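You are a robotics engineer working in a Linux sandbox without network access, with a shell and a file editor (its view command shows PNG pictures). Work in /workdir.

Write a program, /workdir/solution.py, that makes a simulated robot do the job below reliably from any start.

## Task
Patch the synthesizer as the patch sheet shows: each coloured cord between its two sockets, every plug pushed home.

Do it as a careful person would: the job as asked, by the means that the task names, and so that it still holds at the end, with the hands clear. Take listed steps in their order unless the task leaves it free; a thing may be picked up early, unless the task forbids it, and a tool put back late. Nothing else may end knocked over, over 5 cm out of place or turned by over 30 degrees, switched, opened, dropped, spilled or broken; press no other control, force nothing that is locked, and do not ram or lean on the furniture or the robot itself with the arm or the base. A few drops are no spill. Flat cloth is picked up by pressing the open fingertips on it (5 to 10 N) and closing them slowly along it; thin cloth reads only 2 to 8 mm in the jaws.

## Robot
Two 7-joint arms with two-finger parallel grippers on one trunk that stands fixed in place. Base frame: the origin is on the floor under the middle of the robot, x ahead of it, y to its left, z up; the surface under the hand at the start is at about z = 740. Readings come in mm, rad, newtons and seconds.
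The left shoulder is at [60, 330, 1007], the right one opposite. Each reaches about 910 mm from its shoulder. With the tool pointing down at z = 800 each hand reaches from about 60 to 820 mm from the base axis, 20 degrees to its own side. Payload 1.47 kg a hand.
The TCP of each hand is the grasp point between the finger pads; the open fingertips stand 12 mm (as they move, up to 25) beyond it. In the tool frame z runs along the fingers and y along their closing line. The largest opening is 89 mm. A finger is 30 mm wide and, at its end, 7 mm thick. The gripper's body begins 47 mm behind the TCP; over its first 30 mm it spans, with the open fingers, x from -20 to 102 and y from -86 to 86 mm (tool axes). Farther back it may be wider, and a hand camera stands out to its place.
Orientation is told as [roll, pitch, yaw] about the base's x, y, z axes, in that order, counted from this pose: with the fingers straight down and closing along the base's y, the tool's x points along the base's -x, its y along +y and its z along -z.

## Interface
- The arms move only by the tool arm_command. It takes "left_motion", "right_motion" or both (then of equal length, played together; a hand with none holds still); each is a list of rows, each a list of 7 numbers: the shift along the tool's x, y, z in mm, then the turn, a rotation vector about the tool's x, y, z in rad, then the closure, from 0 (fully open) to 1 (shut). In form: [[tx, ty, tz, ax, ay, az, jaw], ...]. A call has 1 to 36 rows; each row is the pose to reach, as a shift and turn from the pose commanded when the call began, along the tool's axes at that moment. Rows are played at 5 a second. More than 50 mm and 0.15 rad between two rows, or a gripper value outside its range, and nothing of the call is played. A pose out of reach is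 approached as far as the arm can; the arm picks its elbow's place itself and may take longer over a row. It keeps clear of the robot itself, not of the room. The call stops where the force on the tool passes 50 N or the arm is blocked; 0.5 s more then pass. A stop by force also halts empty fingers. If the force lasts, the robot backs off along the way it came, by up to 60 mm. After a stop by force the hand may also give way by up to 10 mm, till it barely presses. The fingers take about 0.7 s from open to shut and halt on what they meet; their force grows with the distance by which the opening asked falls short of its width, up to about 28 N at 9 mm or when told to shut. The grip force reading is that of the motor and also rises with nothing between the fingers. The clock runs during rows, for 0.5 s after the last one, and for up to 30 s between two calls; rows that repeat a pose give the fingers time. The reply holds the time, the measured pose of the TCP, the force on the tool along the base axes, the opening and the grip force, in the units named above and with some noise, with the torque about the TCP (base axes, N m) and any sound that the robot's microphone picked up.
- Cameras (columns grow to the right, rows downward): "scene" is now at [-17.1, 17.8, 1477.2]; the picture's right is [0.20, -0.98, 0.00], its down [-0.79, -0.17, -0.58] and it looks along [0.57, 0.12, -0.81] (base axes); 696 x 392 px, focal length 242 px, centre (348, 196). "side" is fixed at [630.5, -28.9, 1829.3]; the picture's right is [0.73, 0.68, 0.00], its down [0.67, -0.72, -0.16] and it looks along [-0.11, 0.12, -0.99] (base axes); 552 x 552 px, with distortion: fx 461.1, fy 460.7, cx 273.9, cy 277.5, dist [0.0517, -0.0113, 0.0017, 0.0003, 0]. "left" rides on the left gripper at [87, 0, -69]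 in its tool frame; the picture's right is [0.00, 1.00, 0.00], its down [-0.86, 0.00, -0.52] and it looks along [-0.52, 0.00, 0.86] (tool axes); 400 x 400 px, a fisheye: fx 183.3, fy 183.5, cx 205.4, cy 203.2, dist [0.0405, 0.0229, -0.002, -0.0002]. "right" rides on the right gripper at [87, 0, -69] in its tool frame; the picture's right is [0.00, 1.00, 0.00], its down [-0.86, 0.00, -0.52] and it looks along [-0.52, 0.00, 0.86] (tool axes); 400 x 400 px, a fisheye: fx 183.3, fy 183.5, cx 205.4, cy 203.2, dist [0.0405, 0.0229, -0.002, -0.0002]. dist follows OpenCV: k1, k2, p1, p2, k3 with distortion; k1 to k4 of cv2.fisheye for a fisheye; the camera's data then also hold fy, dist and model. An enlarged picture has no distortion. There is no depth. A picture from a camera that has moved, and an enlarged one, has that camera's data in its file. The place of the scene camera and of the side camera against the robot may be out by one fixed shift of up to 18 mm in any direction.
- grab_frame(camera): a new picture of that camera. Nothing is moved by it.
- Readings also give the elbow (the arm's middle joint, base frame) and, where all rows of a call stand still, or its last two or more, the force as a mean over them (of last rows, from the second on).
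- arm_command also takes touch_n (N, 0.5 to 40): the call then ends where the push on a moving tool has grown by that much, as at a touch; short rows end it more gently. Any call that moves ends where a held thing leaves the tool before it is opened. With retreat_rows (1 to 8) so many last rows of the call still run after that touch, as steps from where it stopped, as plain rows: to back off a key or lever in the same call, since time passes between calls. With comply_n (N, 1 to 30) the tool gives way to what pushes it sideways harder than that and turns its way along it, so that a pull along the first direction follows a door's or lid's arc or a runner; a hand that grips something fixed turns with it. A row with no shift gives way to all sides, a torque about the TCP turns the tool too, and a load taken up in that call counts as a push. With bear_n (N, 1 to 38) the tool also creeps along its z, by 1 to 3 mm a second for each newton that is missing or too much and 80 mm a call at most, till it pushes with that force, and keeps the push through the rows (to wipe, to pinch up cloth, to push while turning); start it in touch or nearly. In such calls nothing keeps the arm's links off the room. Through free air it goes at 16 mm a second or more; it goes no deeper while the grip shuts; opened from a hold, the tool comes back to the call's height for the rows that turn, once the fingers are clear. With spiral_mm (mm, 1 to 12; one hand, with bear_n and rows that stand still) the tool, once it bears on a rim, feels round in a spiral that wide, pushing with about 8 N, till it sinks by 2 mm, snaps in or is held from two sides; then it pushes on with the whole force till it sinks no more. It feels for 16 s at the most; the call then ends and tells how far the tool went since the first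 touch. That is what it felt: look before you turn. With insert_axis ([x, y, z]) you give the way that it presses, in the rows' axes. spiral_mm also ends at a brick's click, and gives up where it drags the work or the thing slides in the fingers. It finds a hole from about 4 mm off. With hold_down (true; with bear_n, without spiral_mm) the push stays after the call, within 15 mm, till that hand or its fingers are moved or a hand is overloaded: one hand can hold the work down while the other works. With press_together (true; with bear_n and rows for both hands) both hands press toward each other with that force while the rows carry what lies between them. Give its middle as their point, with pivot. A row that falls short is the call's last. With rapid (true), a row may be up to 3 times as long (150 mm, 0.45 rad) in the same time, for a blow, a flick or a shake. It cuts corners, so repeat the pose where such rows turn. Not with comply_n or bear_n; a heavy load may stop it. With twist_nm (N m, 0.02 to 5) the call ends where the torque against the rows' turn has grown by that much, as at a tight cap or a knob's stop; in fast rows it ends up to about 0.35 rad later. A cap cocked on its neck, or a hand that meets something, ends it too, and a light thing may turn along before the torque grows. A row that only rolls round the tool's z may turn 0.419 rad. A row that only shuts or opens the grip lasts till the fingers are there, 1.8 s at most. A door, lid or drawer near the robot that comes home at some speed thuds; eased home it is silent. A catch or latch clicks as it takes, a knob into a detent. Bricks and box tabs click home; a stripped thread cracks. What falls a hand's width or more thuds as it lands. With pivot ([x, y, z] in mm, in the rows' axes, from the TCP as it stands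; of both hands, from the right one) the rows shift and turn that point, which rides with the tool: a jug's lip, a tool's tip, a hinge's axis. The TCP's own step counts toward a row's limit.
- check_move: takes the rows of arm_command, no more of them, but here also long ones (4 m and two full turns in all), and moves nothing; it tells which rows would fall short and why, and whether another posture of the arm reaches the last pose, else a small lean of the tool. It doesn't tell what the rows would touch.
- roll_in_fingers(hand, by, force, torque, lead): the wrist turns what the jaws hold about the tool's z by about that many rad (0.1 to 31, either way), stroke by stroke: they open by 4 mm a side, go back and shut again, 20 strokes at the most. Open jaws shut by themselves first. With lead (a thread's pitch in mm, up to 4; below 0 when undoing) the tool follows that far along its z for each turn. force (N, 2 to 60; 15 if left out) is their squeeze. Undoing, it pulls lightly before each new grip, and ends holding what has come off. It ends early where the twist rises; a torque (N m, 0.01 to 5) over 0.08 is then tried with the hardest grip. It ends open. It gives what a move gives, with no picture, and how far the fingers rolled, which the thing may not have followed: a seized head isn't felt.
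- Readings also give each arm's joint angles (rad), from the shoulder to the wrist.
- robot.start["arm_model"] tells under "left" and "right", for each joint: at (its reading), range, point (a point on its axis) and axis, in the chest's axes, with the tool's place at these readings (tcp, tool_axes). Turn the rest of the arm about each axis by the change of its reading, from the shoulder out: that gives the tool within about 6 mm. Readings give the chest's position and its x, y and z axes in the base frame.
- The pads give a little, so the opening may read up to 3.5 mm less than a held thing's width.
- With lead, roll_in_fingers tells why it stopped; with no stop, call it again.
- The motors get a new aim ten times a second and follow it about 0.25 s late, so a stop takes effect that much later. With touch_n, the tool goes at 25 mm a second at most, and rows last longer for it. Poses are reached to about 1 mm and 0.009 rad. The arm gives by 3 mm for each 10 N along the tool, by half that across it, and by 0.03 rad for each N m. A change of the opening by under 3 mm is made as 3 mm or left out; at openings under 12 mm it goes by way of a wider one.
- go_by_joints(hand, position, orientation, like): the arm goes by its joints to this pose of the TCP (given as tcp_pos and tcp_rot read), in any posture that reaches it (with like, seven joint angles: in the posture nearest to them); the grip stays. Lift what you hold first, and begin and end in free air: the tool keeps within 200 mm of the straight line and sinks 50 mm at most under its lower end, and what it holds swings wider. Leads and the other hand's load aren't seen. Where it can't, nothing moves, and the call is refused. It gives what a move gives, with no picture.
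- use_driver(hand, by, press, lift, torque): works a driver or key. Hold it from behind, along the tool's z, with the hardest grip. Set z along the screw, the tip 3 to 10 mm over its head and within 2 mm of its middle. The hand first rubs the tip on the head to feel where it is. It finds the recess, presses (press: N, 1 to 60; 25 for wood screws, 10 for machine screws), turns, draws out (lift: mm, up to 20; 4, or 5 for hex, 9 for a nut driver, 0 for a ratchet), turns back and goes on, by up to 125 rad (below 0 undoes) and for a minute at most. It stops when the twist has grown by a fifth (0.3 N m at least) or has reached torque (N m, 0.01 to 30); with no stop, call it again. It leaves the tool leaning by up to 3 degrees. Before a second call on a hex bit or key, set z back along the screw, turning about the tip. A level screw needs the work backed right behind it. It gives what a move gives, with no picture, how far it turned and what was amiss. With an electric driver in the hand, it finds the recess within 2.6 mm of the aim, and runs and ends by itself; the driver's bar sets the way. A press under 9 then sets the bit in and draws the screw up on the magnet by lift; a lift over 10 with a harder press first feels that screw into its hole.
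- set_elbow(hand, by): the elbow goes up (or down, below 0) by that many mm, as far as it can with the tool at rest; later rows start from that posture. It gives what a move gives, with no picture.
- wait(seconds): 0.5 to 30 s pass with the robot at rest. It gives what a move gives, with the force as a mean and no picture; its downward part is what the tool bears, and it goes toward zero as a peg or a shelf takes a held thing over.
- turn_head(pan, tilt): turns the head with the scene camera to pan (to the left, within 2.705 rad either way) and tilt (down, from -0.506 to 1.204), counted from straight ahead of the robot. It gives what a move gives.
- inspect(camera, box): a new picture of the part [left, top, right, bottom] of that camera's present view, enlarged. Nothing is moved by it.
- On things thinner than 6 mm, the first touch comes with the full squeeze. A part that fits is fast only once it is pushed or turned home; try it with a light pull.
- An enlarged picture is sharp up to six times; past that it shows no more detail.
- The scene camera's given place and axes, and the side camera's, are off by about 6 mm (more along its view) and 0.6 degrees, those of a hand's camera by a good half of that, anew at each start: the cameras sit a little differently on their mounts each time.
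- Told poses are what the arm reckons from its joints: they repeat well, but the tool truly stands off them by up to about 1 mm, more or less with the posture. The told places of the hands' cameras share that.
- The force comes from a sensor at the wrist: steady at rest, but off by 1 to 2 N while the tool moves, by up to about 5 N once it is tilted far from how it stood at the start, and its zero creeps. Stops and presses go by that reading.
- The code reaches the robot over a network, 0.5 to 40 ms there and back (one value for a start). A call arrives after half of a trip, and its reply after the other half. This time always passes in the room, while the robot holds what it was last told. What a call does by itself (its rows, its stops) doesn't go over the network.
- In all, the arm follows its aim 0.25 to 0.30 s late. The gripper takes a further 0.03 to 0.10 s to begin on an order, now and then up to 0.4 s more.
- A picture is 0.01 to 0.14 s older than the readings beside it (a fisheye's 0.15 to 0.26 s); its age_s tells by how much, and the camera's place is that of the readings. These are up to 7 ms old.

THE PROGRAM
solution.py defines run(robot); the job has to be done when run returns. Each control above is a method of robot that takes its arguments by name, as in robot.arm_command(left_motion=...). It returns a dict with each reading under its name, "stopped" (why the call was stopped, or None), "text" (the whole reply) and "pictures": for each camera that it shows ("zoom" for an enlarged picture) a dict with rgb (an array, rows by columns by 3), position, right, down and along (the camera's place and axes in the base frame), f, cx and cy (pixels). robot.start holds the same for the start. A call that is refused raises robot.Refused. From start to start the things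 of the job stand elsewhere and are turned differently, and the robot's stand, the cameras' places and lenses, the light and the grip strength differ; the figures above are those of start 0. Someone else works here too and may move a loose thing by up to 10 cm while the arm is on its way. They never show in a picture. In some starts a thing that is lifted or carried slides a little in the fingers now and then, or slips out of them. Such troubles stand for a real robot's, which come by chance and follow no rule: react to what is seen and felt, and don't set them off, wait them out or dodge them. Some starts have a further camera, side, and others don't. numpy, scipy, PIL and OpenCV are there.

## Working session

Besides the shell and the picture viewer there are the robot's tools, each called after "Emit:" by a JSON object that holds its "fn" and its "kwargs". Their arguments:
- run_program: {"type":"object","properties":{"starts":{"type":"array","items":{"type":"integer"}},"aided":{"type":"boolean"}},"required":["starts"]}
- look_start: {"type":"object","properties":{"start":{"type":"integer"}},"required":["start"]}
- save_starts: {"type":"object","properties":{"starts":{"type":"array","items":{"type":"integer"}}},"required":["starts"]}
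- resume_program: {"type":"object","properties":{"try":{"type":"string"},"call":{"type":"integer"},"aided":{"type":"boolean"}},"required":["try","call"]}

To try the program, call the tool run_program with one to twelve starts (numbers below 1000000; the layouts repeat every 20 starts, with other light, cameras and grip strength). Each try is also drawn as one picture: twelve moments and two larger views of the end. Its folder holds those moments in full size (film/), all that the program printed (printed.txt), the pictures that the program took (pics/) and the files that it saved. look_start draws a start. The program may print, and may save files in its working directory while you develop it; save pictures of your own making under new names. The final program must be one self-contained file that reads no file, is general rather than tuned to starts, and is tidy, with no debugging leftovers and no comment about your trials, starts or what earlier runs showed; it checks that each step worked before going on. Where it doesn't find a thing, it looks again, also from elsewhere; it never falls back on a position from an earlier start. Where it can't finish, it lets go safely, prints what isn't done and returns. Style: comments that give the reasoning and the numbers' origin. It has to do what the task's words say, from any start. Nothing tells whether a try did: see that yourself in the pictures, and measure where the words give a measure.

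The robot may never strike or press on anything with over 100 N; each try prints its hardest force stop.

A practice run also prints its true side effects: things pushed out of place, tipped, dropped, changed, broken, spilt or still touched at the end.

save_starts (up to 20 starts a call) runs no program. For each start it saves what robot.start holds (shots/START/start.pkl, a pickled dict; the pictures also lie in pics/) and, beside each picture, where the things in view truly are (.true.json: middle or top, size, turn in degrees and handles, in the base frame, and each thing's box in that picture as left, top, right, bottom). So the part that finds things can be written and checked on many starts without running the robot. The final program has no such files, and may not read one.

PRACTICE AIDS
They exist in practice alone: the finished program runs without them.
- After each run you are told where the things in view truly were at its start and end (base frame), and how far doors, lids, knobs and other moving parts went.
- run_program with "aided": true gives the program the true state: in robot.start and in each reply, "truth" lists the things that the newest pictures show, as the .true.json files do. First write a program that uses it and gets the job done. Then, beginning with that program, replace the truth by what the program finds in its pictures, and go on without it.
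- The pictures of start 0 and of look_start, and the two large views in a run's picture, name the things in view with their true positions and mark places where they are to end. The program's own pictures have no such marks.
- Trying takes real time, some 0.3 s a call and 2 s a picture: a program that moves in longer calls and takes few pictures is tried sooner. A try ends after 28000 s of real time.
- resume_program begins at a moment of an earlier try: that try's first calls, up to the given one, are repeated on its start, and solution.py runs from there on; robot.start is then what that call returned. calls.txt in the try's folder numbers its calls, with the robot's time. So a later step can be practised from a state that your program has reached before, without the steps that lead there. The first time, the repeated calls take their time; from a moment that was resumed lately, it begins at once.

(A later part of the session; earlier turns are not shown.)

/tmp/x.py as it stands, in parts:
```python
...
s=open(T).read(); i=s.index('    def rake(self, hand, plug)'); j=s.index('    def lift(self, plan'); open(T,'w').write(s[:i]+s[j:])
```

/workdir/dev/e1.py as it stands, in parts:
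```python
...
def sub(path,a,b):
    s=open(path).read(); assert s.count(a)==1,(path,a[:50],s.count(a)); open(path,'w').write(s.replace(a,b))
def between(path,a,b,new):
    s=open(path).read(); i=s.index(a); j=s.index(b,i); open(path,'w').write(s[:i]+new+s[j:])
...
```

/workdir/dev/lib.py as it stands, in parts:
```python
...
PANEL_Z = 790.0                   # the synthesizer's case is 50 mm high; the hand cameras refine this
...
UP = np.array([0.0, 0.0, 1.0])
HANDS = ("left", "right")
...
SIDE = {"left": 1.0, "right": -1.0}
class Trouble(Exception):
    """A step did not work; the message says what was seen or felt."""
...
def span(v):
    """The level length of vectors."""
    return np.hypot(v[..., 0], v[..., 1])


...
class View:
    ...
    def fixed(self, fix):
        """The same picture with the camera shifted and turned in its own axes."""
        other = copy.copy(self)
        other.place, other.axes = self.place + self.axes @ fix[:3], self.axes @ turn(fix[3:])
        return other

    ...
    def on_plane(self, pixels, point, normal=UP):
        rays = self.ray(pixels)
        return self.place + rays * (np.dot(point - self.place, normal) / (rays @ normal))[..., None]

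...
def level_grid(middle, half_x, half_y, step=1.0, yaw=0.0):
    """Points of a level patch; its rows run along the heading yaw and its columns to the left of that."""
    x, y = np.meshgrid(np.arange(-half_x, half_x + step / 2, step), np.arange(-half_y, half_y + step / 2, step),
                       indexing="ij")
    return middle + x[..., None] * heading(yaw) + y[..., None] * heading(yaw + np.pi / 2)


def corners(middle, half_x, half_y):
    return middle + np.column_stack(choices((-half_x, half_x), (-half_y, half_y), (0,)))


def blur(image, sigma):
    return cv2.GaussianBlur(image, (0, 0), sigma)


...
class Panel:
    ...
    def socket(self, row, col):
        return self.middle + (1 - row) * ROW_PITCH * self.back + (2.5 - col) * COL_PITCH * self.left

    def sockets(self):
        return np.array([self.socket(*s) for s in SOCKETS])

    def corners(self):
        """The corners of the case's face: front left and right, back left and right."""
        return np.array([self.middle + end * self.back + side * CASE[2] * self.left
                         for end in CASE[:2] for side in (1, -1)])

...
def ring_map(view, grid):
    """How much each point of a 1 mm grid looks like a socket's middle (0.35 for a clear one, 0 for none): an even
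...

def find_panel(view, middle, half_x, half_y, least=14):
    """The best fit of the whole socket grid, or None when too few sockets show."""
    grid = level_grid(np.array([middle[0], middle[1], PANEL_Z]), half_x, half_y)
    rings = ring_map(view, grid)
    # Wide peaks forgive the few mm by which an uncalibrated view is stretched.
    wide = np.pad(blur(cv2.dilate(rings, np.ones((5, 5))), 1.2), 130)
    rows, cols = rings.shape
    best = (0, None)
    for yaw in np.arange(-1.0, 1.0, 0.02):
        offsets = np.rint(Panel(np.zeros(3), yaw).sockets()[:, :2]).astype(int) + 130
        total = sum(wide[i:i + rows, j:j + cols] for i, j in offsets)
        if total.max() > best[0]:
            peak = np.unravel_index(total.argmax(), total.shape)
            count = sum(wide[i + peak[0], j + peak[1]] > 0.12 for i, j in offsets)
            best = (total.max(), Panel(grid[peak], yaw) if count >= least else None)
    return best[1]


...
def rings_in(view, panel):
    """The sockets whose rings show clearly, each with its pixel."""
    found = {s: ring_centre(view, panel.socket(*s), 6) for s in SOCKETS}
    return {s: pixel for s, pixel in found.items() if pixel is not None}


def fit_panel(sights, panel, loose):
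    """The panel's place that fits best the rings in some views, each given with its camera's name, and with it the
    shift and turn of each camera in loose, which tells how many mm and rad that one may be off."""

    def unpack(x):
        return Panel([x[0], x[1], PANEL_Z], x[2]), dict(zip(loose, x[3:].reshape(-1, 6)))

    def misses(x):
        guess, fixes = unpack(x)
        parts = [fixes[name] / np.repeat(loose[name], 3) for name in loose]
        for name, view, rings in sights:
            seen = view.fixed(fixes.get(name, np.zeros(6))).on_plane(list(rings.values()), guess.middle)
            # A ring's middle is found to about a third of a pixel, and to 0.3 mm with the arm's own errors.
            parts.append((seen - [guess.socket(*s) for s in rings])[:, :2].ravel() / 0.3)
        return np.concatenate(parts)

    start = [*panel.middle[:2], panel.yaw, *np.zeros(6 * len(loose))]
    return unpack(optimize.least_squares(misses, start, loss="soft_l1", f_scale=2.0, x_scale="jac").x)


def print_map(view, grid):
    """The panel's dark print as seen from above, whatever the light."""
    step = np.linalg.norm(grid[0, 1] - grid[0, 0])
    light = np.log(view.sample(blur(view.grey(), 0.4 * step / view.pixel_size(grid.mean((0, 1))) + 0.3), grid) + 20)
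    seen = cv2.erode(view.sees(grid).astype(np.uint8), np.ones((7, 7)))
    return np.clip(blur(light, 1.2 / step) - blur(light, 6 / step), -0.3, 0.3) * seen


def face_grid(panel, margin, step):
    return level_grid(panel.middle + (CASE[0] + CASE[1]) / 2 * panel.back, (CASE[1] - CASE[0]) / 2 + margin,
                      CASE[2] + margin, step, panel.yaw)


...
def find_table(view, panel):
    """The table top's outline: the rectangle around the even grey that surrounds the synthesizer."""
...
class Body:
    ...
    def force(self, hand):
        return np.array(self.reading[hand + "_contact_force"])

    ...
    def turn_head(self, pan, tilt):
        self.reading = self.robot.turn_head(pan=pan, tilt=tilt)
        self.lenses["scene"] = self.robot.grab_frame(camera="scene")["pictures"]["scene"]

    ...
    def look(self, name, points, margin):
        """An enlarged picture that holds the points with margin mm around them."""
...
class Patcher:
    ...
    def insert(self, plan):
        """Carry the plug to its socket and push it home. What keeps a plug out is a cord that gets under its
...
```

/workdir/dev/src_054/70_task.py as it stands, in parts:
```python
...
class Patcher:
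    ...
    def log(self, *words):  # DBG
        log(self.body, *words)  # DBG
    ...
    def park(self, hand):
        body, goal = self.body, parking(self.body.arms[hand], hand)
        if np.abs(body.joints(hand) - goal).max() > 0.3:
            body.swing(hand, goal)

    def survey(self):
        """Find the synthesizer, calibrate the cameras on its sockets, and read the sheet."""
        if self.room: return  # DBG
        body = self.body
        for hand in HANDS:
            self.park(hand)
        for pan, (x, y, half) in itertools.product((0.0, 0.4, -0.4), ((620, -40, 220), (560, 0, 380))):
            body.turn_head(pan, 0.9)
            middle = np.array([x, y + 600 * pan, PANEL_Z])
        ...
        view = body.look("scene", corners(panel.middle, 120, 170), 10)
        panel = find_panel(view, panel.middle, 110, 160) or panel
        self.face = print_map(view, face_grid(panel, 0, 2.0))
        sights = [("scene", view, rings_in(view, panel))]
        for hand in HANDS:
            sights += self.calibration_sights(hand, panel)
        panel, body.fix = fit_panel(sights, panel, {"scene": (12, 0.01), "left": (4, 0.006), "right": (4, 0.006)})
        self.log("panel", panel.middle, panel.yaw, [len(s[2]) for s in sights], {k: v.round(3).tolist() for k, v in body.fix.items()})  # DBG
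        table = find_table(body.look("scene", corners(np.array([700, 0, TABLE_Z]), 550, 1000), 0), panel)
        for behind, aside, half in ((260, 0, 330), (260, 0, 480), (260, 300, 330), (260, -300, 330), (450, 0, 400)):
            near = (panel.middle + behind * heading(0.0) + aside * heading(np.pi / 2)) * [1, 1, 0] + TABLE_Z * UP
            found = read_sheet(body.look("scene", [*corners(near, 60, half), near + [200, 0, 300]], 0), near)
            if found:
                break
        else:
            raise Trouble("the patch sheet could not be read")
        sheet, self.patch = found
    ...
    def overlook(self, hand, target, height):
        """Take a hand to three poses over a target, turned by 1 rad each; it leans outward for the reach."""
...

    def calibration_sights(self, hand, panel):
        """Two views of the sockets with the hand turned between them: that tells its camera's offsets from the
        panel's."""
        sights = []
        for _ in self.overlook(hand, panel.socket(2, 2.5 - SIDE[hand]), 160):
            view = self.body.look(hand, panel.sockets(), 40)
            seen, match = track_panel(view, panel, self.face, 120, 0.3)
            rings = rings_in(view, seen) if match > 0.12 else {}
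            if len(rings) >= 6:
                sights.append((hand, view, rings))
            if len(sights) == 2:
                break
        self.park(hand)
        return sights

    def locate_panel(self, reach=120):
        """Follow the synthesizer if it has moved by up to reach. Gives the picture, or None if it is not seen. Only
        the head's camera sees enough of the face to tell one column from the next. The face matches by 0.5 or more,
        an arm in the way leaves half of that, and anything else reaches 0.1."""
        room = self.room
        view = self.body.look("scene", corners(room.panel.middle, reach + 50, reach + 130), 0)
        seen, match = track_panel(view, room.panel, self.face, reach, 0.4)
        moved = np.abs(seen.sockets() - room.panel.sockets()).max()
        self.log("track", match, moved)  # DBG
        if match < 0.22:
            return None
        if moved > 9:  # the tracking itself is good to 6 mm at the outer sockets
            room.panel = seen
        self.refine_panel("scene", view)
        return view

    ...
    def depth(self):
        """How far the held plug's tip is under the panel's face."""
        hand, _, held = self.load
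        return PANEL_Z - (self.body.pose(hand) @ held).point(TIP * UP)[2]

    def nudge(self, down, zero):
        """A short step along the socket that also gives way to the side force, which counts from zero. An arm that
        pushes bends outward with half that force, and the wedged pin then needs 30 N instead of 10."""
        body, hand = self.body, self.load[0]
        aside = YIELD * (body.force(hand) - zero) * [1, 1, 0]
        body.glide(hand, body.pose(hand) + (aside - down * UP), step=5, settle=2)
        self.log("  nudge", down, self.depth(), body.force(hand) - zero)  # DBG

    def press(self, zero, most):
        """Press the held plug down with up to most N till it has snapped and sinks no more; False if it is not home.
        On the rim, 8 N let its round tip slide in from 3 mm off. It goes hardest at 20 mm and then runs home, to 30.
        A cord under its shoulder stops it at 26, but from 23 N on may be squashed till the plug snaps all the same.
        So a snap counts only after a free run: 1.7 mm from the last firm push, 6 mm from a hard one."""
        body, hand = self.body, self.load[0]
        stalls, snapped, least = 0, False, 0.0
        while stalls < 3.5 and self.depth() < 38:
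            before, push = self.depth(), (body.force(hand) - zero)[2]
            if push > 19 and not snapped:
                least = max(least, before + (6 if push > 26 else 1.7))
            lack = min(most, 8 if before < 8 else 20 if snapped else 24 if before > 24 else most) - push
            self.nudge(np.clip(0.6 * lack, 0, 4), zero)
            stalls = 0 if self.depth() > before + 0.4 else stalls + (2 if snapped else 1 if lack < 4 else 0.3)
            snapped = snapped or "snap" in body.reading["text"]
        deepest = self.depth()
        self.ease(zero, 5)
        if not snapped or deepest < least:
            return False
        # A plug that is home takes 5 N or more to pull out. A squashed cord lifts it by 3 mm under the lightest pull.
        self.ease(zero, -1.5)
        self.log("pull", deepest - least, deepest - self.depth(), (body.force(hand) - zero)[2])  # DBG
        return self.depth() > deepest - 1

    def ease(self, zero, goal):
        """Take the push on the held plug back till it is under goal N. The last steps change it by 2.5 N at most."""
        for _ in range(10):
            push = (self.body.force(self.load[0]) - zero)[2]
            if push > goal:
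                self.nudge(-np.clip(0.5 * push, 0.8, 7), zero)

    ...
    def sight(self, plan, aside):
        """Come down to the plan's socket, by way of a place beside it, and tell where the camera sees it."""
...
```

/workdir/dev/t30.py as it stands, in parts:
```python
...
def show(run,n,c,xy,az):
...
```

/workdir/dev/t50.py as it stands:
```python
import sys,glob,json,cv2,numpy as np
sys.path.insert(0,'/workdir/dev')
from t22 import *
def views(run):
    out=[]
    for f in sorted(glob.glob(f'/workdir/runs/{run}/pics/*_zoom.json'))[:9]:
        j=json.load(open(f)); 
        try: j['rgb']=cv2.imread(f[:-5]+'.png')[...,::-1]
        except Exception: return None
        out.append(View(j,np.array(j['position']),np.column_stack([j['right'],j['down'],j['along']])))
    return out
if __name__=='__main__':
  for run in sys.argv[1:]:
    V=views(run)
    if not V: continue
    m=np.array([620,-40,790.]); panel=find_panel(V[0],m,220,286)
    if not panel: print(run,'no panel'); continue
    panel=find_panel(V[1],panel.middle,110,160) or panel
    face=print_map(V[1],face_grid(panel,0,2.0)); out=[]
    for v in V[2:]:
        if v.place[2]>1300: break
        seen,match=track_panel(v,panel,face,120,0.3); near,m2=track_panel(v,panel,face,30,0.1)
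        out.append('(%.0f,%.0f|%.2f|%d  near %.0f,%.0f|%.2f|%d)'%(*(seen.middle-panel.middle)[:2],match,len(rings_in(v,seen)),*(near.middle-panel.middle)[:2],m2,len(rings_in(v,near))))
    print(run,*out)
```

```bash
cd /workdir && cat > dev/t52.py <<'E'
import sys
sys.path.insert(0,'/workdir/dev')
from t50 import *
tiles=[]
for run in sys.argv[1:]:
    V=views(run)
    m=np.array([620,-40,790.]); panel=find_panel(V[0],m,220,286)
    panel=find_panel(V[1],panel.middle,110,160) or panel
    for v in V[2:6]:
        seen=find_panel(v,panel.middle,110,160,0)
        grid=level_grid(panel.middle,110,160); rm=ring_map(v,grid)
        wide=blur(cv2.dilate(rm,np.ones((5,5))),1.2)
        vals=[wide[int(round(p[0]-grid[0,0,0])),int(round(p[1]-grid[0,0,1]))] for p in seen.sockets()]
        print(run,(seen.middle-panel.middle).round(),len(rings_in(v,seen)),np.round(vals,2))
        tiles.append(cv2.resize(v.rgb.astype(np.uint8)[...,::-1],(380,300)))
cv2.imwrite('/workdir/dev/a.png',np.vstack([np.hstack(tiles[i:i+4]) for i in range(0,len(tiles),4)]))
E
cat src/*.py > dev/lib.py; python3 dev/t52.py 043_start69 045_start82 054_start139
```

```text
043_start69 [17.  6.  0.] 18 [0.44 0.46 0.48 0.44 0.45 0.44 0.46 0.44 0.5  0.45 0.47 0.42 0.43 0.42
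 0.44 0.41 0.49 0.45]
043_start69 [19. 14.  0.] 18 [0.47 0.47 0.46 0.45 0.45 0.48 0.47 0.48 0.46 0.48 0.45 0.49 0.49 0.44
 0.47 0.45 0.48 0.48]Traceback (most recent call last):
  File "/workdir/dev/t52.py", line 13, in <module>
    vals=[wide[int(round(p[0]-grid[0,0,0])),int(round(p[1]-grid[0,0,1]))] for p in seen.sockets()]
          ~~~~^^^^^^^^^^^^^^^^^^^^^^^^^^^^^^^^^^^^^^^^^^^^^^^^^^^^^^^^^^^
IndexError: index 322 is out of bounds for axis 1 with size 321
```

View /workdir/dev/a.png

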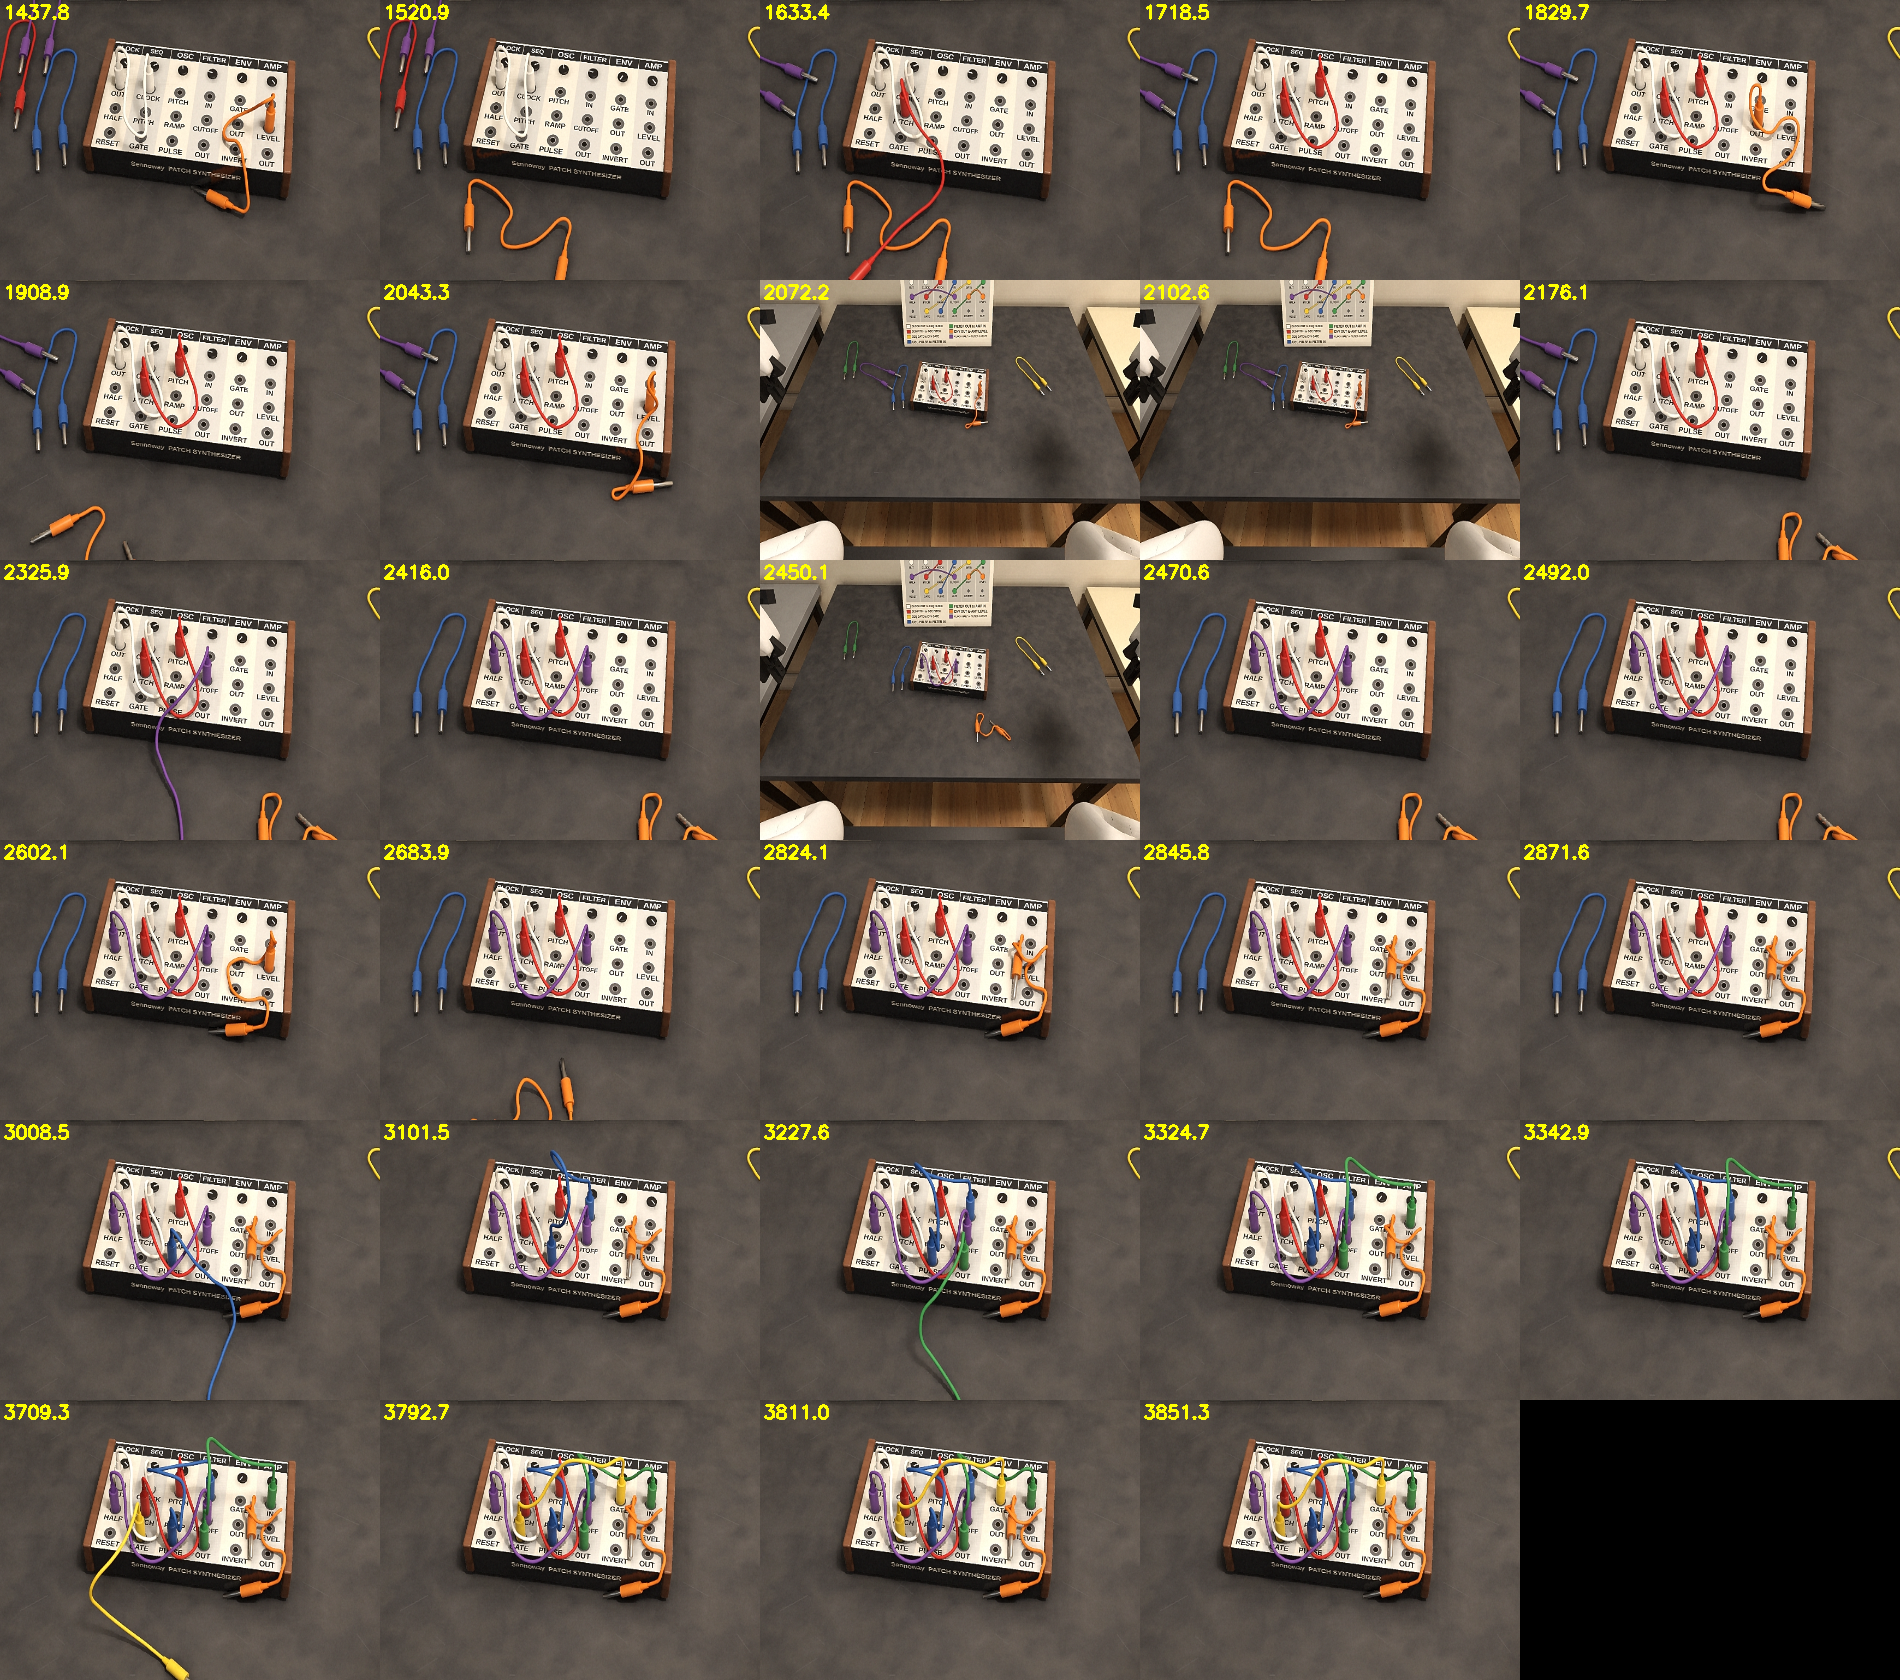

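```bash
cd /workdir && sed -i 's/grid=level_grid(panel.middle,110,160)/grid=level_grid(panel.middle,200,250)/' dev/t52.py && python3 dev/t52.py 043_start69 045_start82 054_start139
```

```text
043_start69 [17.  6.  0.] 18 [0.44 0.46 0.48 0.44 0.45 0.44 0.46 0.44 0.5  0.45 0.47 0.42 0.43 0.42
 0.44 0.41 0.49 0.45]
043_start69 [19. 14.  0.] 18 [0.47 0.47 0.46 0.45 0.45 0.48 0.47 0.48 0.46 0.48 0.45 0.49 0.49 0.44
 0.47 0.45 0.48 0.48]
043_start69 [26. 53.  0.] 15 [0.   0.21 0.33 0.41 0.33 0.06 0.   0.23 0.41 0.4  0.37 0.09 0.   0.22
 0.39 0.37 0.36 0.07]
043_start69 [ 10. -36.   0.] 15 [0.02 0.29 0.38 0.4  0.19 0.   0.02 0.32 0.46 0.46 0.21 0.   0.01 0.28
 0.41 0.37 0.18 0.  ]
045_start82 [-15.  -9.   0.] 18 [0.41 0.41 0.45 0.4  0.47 0.39 0.42 0.41 0.44 0.38 0.44 0.34 0.44 0.26
 0.31 0.37 0.43 0.38]
045_start82 [-11.  -5.   0.] 18 [0.39 0.44 0.48 0.43 0.49 0.43 0.37 0.44 0.48 0.44 0.5  0.41 0.43 0.4
 0.48 0.42 0.45 0.38]
045_start82 [-19.  37.   0.] 15 [0.   0.28 0.4  0.38 0.31 0.09 0.   0.23 0.48 0.38 0.35 0.09 0.   0.25
 0.35 0.35 0.34 0.14]
045_start82 [-8. -7.  0.] 18 [0.21 0.36 0.48 0.44 0.45 0.21 0.07 0.27 0.45 0.48 0.44 0.18 0.03 0.21
 0.33 0.41 0.34 0.21]
054_start139 [ 13. -24.   0.] 18 [0.06 0.24 0.4  0.37 0.37 0.12 0.14 0.2  0.42 0.37 0.36 0.24 0.04 0.19
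 0.38 0.33 0.37 0.15]
054_start139 [ 12. -21.   0.] 18 [0.2  0.36 0.43 0.39 0.36 0.1  0.31 0.34 0.47 0.41 0.33 0.21 0.19 0.36
 0.45 0.36 0.35 0.11]
054_start139 [ 15. -15.   0.] 18 [0.39 0.48 0.43 0.46 0.49 0.37 0.4  0.43 0.38 0.44 0.43 0.41 0.35 0.43
 0.36 0.38 0.42 0.37]
054_start139 [ 15. -21.   0.] 18 [0.32 0.43 0.43 0.45 0.44 0.3  0.37 0.4  0.39 0.47 0.45 0.38 0.24 0.41
 0.38 0.42 0.43 0.28]
```

View /workdir/dev/a.png

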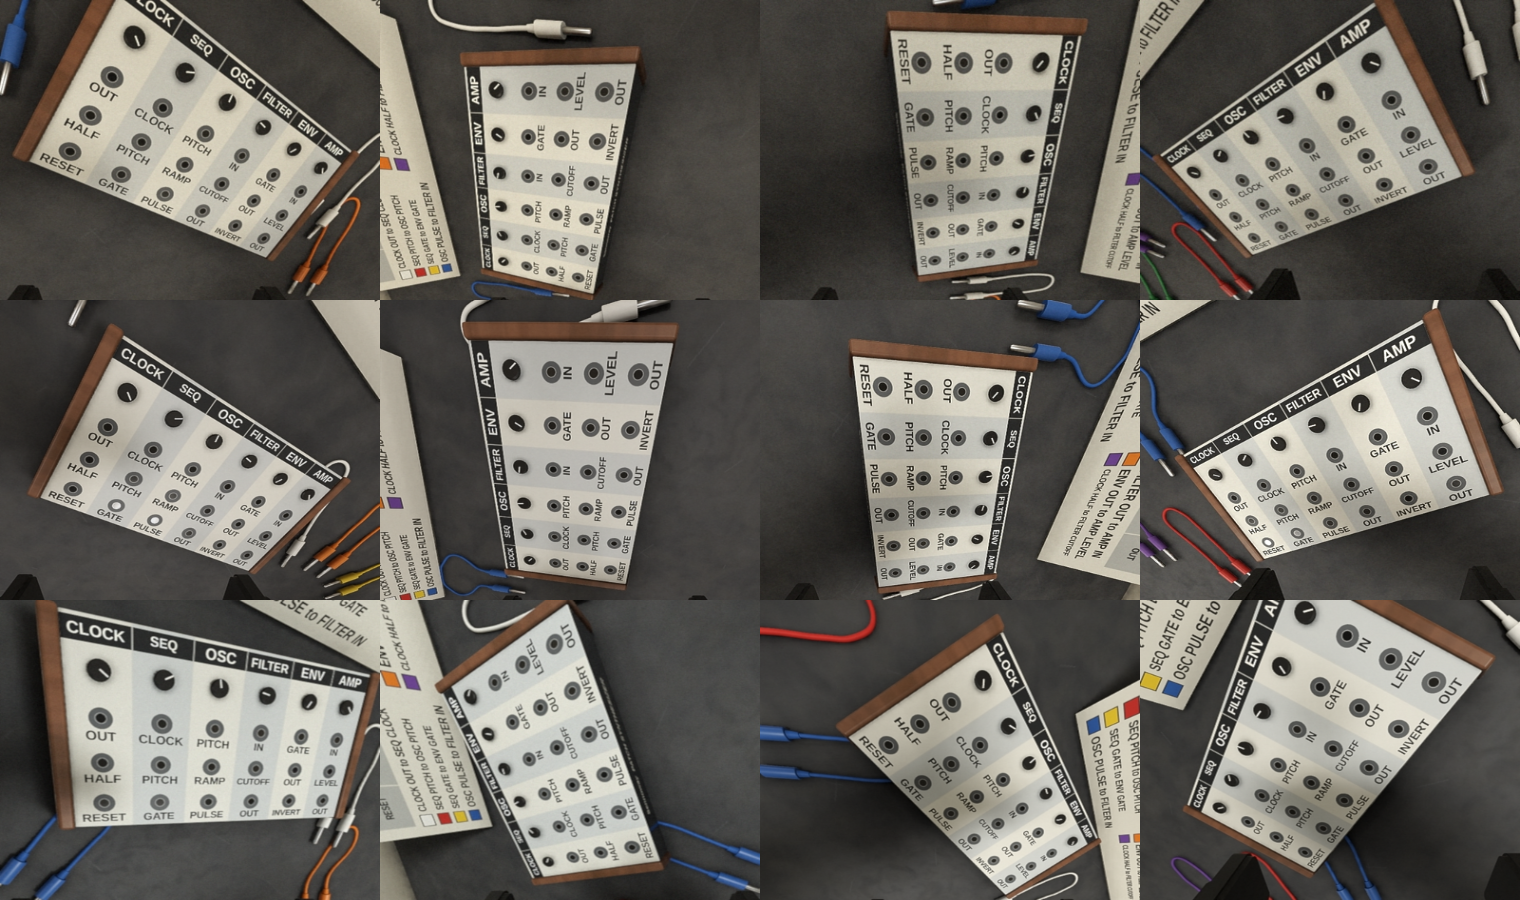

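```bash
cd /workdir && cat > /tmp/ed1.py <<'E'
exec(open('/workdir/dev/e1.py').read())
PAN='/workdir/src/20_panel.py'
sub(PAN,'''    grid = level_grid(np.array([middle[0], middle[1], PANEL_Z]), half_x, half_y)
''','''    grid = level_grid(middle, half_x, half_y)
''')
sub(PAN,'''def find_panel(view, middle, half_x, half_y, least=14):
    """The best fit of the whole socket grid, or None when too few sockets show."""''','''def find_panel(view, middle, half_x, half_y):
    """The best fit of the whole socket grid in a level patch, or None when fewer than 14 sockets show."""''')
sub(PAN,'if count >= least else None','if count >= 14 else None')
sub(PAN,'''def fit_panel(sights, panel, loose):''','''def all_rings(view, near):
    """The rings of an empty panel in an uncalibrated view, or none. A camera that is 10 mm higher or lower than told
    stretches it by up to 5 %. With more than five columns of rings, the grid cannot have slipped by one."""
    guesses = [find_panel(view, near + height * UP, 110, 160) for height in (0, -5, 5, -10, 10)]
    rings = max((rings_in(view, guess) for guess in guesses if guess), key=len, default={})
    return rings if len(rings) > 15 else {}


def ring_errors(view, rings, panel):
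    """How far from their sockets the rings show, in x and y."""
    return (view.on_plane(list(rings.values()), panel.middle) - [panel.socket(*s) for s in rings])[:, :2]


def fit_panel(sights, panel, loose):''')
sub(PAN,'''            seen = view.fixed(fixes.get(name, np.zeros(6))).on_plane(list(rings.values()), guess.middle)
            # A ring's middle is found to about a third of a pixel, and to 0.3 mm with the arm's own errors.
            parts.append((seen - [guess.socket(*s) for s in rings])[:, :2].ravel() / 0.3)
''','''            # A ring's middle is found to about a third of a pixel, and to 0.3 mm with the arm's own errors.
            parts.append(ring_errors(view.fixed(fixes.get(name, np.zeros(6))), rings, guess).ravel() / 0.3)
''')
E
python3 /tmp/ed1.py && cat src/*.py > dev/lib.py && cat > dev/t53.py <<'E'
import sys,time
sys.path.insert(0,'/workdir/dev')
from t50 import *
from multiprocessing import Pool
loose={"scene": (12, 0.01), "left": (4, 0.006), "right": (4, 0.006)}
def one(run):
    try: V=views(run)
    except Exception: V=None
    if not V or len(V)<6: return run+' no pics'
    m=np.array([620,-40,790.]); panel=find_panel(V[0],m,220,286)
    if not panel: return run+' no panel'
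    panel=find_panel(V[1],panel.middle,110,160) or panel
    t=time.process_time()
    sights=[(n,v,all_rings(v,panel.middle)) for n,v in zip(('scene','left','left','right','right'),V[1:])]
    t=time.process_time()-t
    cnt=[len(s[2]) for s in sights]; sights=[s for s in sights if s[2]]
    p,fix=fit_panel(sights,panel,loose)
    res=[np.median(span(ring_errors(v.fixed(fix[n]),r,p))) for n,v,r in sights]
    return '%s %s %s %.1f %.1fs'%(run,cnt,np.round(res,2),max(np.abs(fix[n]/np.repeat(loose[n],3)).max() for n in loose),t)
if __name__=='__main__':
    for o in Pool(4).map(one,sys.argv[1:]): print(o)
E
nproc; OMP_NUM_THREADS=1 python3 dev/t53.py $(cd runs; ls -d 033_* 041_* 043_* 045_* 054_*)
```

```text
2
033_start40 [18, 18, 18, 18, 18] [0.05 0.19 0.17 0.18 0.17] 2.3 4.6s
033_start41 [18, 18, 18, 18, 18] [0.05 0.8  0.7  0.68 0.69] 2.1 4.5s
033_start42 [18, 18, 18, 18, 18] [0.06 0.1  0.13 0.12 0.15] 1.9 4.8s
033_start43 [18, 18, 18, 18, 18] [0.06 0.38 0.4  0.43 0.38] 2.3 4.7s
033_start44 [18, 18, 18, 18, 18] [0.06 0.37 0.26 0.27 0.28] 2.8 4.1s
033_start45 [18, 18, 18, 18, 18] [0.06 0.81 0.67 0.81 1.  ] 4.6 4.4s
033_start46 [18, 18, 18, 18, 18] [0.06 0.35 0.45 0.33 0.38] 2.8 4.8s
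033_start47 [18, 18, 18, 18, 18] [0.05 0.32 0.3  0.31 0.28] 2.0 4.8s
033_start49 [18, 18, 18, 18, 18] [0.05 0.72 0.85 0.75 1.02] 5.2 4.4s
033_start50 [18, 18, 18, 18, 18] [0.05 0.05 0.06 0.08 0.05] 1.8 4.8s
033_start56 [18, 18, 18, 18, 18] [0.05 0.37 0.4  0.34 0.37] 1.4 5.0s
033_start57 [18, 18, 18, 18, 18] [0.05 0.07 0.08 0.08 0.07] 1.8 5.0s
041_start48 [18, 18, 18, 18, 18] [0.05 0.17 0.22 0.2  0.26] 2.2 4.7s
041_start51 [18, 18, 18, 18, 18] [0.05 0.16 0.1  0.11 0.12] 2.0 4.7s
041_start52 [18, 18, 18, 18, 18] [0.05 0.4  0.44 0.41 0.51] 4.2 5.0s
041_start53 [18, 18, 18, 18, 18] [0.05 0.2  0.24 0.21 0.22] 1.0 5.0s
041_start54 [18, 18, 18, 18, 18] [0.05 0.22 0.16 0.18 0.19] 2.7 5.0s
041_start55 [18, 18, 18, 18, 18] [0.06 0.09 0.13 0.1  0.09] 2.0 5.0s
041_start58 [18, 18, 18, 18, 18] [0.07 0.67 0.65 0.65 0.66] 4.4 5.0s
041_start59 [18, 18, 18, 18, 18] [0.05 0.17 0.15 0.14 0.17] 2.6 4.6s
041_start63 [18, 18, 18, 18, 18] [0.05 0.29 0.21 0.27 0.22] 3.5 5.3s
041_start70 [18, 18, 18, 18, 18] [0.05 0.17 0.15 0.15 0.17] 2.0 4.9s
041_start77 [18, 18, 18, 18, 18] [0.05 0.19 0.14 0.25 0.24] 3.0 4.8s
041_start79 [18, 18, 18, 18, 18] [0.06 0.38 0.49 0.35 0.39] 2.0 4.6s
043_start119 [18, 18, 18, 18, 18] [0.05 0.15 0.15 0.16 0.18] 1.9 5.1s
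043_start60 [18, 18, 18, 18, 18] [0.05 0.17 0.12 0.18 0.16] 2.5 4.9s
043_start61 [18, 18, 18, 18, 18] [0.04 0.11 0.06 0.06 0.06] 1.5 4.8s
043_start62 [18, 18, 18, 18, 18] [0.06 0.32 0.32 0.29 0.32] 3.1 4.7s
043_start64 [18, 18, 18, 18, 18] [0.05 0.18 0.18 0.18 0.15] 2.2 5.2s
043_start65 [18, 18, 18, 18, 18] [0.06 0.12 0.07 0.1  0.13] 2.5 5.2s
043_start66 [18, 18, 18, 18, 18] [0.05 0.21 0.32 0.24 0.23] 1.3 5.1s
043_start67 [18, 18, 18, 18, 18] [0.05 0.23 0.22 0.19 0.18] 2.0 4.8s
043_start68 [18, 18, 18, 18, 18] [0.06 0.3  0.39 0.31 0.36] 1.1 5.2s
043_start69 [18, 18, 18, 18, 18] [0.05 0.49 0.55 0.55 0.65] 3.0 4.5s
043_start78 [18, 18, 18, 18, 18] [0.06 0.15 0.08 0.11 0.11] 1.9 4.9s
043_start99 [18, 18, 18, 18, 16] [0.06 0.17 0.16 0.17 0.17] 1.5 4.9s
045_start80 [18, 18, 18, 18, 18] [0.06 0.13 0.12 0.12 0.11] 4.4 5.0s
045_start81 [18, 18, 18, 18, 18] [0.06 0.2  0.16 0.17 0.17] 0.9 5.0s
045_start82 [18, 18, 18, 18, 18] [0.05 0.13 0.13 0.14 0.14] 2.2 4.7s
045_start83 [18, 18, 18, 18, 18] [0.05 0.09 0.11 0.09 0.1 ] 1.3 4.6s
045_start84 [18, 18, 18, 18, 18] [0.05 0.23 0.3  0.25 0.22] 2.5 4.9s
045_start85 [18, 18, 18, 18, 18] [0.05 0.26 0.26 0.19 0.38] 3.4 5.3s
045_start86 [18, 18, 18, 18, 18] [0.06 0.31 0.45 0.31 0.31] 1.7 5.1s
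045_start87 [18, 18, 18, 18, 18] [0.06 0.17 0.2  0.15 0.26] 4.3 4.5s
045_start88 [18, 18, 18, 18, 18] [0.05 0.11 0.12 0.12 0.12] 1.1 5.1s
045_start89 [18, 18, 18, 18, 18] [0.05 0.22 0.26 0.26 0.23] 2.2 5.0s
045_start90 [18, 18, 18, 18, 18] [0.05 0.44 0.44 0.41 0.47] 2.0 4.9s
045_start91 [18, 18, 18, 18, 18] [0.06 0.12 0.11 0.08 0.11] 3.3 5.0s
054_start104 [18, 18, 18, 18, 18] [0.05 0.06 0.08 0.06 0.06] 1.3 4.6s
054_start105 [18, 18, 18, 18, 18] [0.04 0.1  0.1  0.05 0.07] 1.8 4.7s
054_start108 [18, 18, 18, 18, 18] [0.06 0.24 0.32 0.2  0.28] 4.7 4.6s
054_start109 [18, 18, 18, 18, 18] [0.06 0.32 0.23 0.28 0.32] 3.5 4.8s
054_start139 [18, 18, 18, 18, 18] [0.05 0.38 0.43 0.38 0.41] 2.8 4.5s
054_start72 [18, 18, 18, 18, 18] [0.04 0.5  0.49 0.46 0.46] 2.1 5.0s
054_start73 [18, 18, 18, 18, 18] [0.05 0.25 0.19 0.19 0.18] 1.9 4.8s
054_start74 [18, 18, 18, 18, 18] [0.05 0.1  0.1  0.08 0.1 ] 1.3 4.8s
054_start75 [18, 18, 18, 18, 18] [0.05 0.4  0.43 0.37 0.4 ] 2.1 4.3s
054_start76 [18, 18, 18, 18, 18] [0.05 0.35 0.37 0.32 0.36] 4.1 4.9s
054_start97 [18, 18, 18, 18, 18] [0.06 0.22 0.12 0.24 0.21] 5.1 5.0s
054_start98 [18, 18, 18, 18, 18] [0.05 0.59 0.63 0.64 0.75] 1.3 4.6s
```

```bash
cd /workdir && cat dev/e1.py; cat > /tmp/ed2.py <<'E'
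exec(open('/workdir/dev/e1.py').read())
between(T,'    def survey(self):','        table = find_table(','''    def find_synthesizer(self):
        body = self.body
        for pan, (x, y, half) in itertools.product((0.0, 0.4, -0.4), ((620, -40, 220), (560, 0, 380))):
            body.turn_head(pan, 0.9)
            middle = np.array([x, y + 600 * pan, PANEL_Z])
            panel = find_panel(body.look("scene", corners(middle, half, 1.3 * half), 0), middle, half, 1.3 * half)
            if panel:
                return panel
        raise Trouble("the synthesizer was not found")

    def socket_sight(self, camera, panel):
        view = self.body.look(camera, panel.sockets(), 40 if camera in HANDS else 70)
        return camera, view, all_rings(view, panel.middle)

    def hand_sights(self, hand, panel, height):
        """Two views of the sockets with the hand turned between them: that tells its camera's offsets from the
        panel's."""
        target = panel.socket(2, 2.5 - SIDE[hand])
        sights = (self.socket_sight(hand, panel) for _ in self.overlook(hand, target, height))
        sights = list(itertools.islice((sight for sight in sights if sight[2]), 2))
        self.park(hand)
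        return sights

    def calibrate(self):
        """Fit the synthesizer's place and the cameras' offsets to views of its sockets. The head looks first and last,
        in case it is moved meanwhile. A good fit misses most rings of each view by 1 mm or less."""
        for height in (160, 200, 130, 180):
            panel = self.find_synthesizer()
            sights = [self.socket_sight("scene", panel), *self.hand_sights("left", panel, height),
                      *self.hand_sights("right", panel, height), self.socket_sight("scene", panel)]
            if sum(bool(rings) for _, _, rings in sights) < 6:
                continue
            panel, fix = fit_panel(sights, panel, {"scene": (12, 0.01), "left": (4, 0.006), "right": (4, 0.006)})
            errors = [np.median(span(ring_errors(view.fixed(fix[name]), rings, panel))) for name, view, rings in sights]
            self.log("panel", panel.middle, panel.yaw, np.array(errors), {k: v.round(3).tolist() for k, v in fix.items()})  # DBG
            if max(errors) < 2:
                self.body.fix = fix
                self.face = print_map(sights[-1][1].fixed(fix["scene"]), face_grid(panel, 0, 2.0))
                return panel
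        raise Trouble("the cameras do not agree on where the sockets are")

    def survey(self):
        """Find the synthesizer and the table, and read the sheet."""
        if self.room: return  # DBG
        body = self.body
        for hand in HANDS:
            self.park(hand)
        panel = self.calibrate()
''')
between(T,'    def calibration_sights(','    def locate_panel(','')
sub(T,'''        # A plug that is home takes 5 N or more to pull out. A squashed cord lifts it by 3 mm under the lightest pull.
        self.ease(zero, -1.5)
''','''        # A plug that is home takes 5 N or more to pull out, but may give by 1 mm, so it is pressed once more after
        # this test. A squashed cord lifts it by 3 mm under the lightest pull.
        self.ease(zero, -1.5)
''')
sub(T,'''        return self.depth() > deepest - 1
''','''        if self.depth() < deepest - 2:
            return False
        for _ in range(6):
            if (body.force(hand) - zero)[2] < 15:
                self.nudge(4, zero)
        self.ease(zero, 5)
        return True
''')
E
python3 /tmp/ed2.py && sed -n 28,100p src/70_task.py
```

```text
import re
def sub(path,a,b):
    s=open(path).read(); assert s.count(a)==1,(path,a[:50],s.count(a)); open(path,'w').write(s.replace(a,b))
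def between(path,a,b,new):
    s=open(path).read(); i=s.index(a); j=s.index(b,i); open(path,'w').write(s[:i]+new+s[j:])
P='/workdir/src/60_plan.py'; T='/workdir/src/70_task.py'
    # ------------------------------------------------------------------------------------------------ looking

    def park(self, hand):
        body, goal = self.body, parking(self.body.arms[hand], hand)
        if np.abs(body.joints(hand) - goal).max() > 0.3:
            body.swing(hand, goal)

    def find_synthesizer(self):
        body = self.body
        for pan, (x, y, half) in itertools.product((0.0, 0.4, -0.4), ((620, -40, 220), (560, 0, 380))):
            body.turn_head(pan, 0.9)
            middle = np.array([x, y + 600 * pan, PANEL_Z])
            panel = find_panel(body.look("scene", corners(middle, half, 1.3 * half), 0), middle, half, 1.3 * half)
            if panel:
                return panel
        raise Trouble("the synthesizer was not found")

    def socket_sight(self, camera, panel):
        view = self.body.look(camera, panel.sockets(), 40 if camera in HANDS else 70)
        return camera, view, all_rings(view, panel.middle)

    def hand_sights(self, hand, panel, height):
        """Two views of the sockets with the hand turned between them: that tells its camera's offsets from the
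        panel's."""
        target = panel.socket(2, 2.5 - SIDE[hand])
        sights = (self.socket_sight(hand, panel) for _ in self.overlook(hand, target, height))
        sights = list(itertools.islice((sight for sight in sights if sight[2]), 2))
        self.park(hand)
        return sights

    def calibrate(self):
        """Fit the synthesizer's place and the cameras' offsets to views of its sockets. The head looks first and last,
        in case it is moved meanwhile. A good fit misses most rings of each view by 1 mm or less."""
        for height in (160, 200, 130, 180):
            panel = self.find_synthesizer()
            sights = [self.socket_sight("scene", panel), *self.hand_sights("left", panel, height),
                      *self.hand_sights("right", panel, height), self.socket_sight("scene", panel)]
            if sum(bool(rings) for _, _, rings in sights) < 6:
                continue
            panel, fix = fit_panel(sights, panel, {"scene": (12, 0.01), "left": (4, 0.006), "right": (4, 0.006)})
            errors = [np.median(span(ring_errors(view.fixed(fix[name]), rings, panel))) for name, view, rings in sights]
            self.log("panel", panel.middle, panel.yaw, np.array(errors), {k: v.round(3).tolist() for k, v in fix.items()})  # DBG
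            if max(errors) < 2:
                self.body.fix = fix
                self.face = print_map(sights[-1][1].fixed(fix["scene"]), face_grid(panel, 0, 2.0))
                return panel
        raise Trouble("the cameras do not agree on where the sockets are")

    def survey(self):
        """Find the synthesizer and the table, and read the sheet."""
        if self.room: return  # DBG
        body = self.body
        for hand in HANDS:
            self.park(hand)
        panel = self.calibrate()
        table = find_table(body.look("scene", corners(np.array([700, 0, TABLE_Z]), 550, 1000), 0), panel)
        for behind, aside, half in ((260, 0, 330), (260, 0, 480), (260, 300, 330), (260, -300, 330), (450, 0, 400)):
            near = (panel.middle + behind * heading(0.0) + aside * heading(np.pi / 2)) * [1, 1, 0] + TABLE_Z * UP
            found = read_sheet(body.look("scene", [*corners(near, 60, half), near + [200, 0, 300]], 0), near)
            if found:
                break
        else:
            raise Trouble("the patch sheet could not be read")
        sheet, self.patch = found
        self.log("sheet", sheet.foot, sheet.yaw, behind, aside, half, self.patch)  # DBG
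        self.room = Room(panel, sheet, table)
        self.planner = Planner(body.arms, self.room)

    def overlook(self, hand, target, height):
        """Take a hand to three poses over a target, turned by 1 rad each; it leans outward for the reach."""
        body, arm = self.body, self.body.arms[hand]
        out = azimuth(target - arm.shoulder)
        lean = np.interp(span(target - arm.shoulder), (500, 800), (0.15, 0.55))
```

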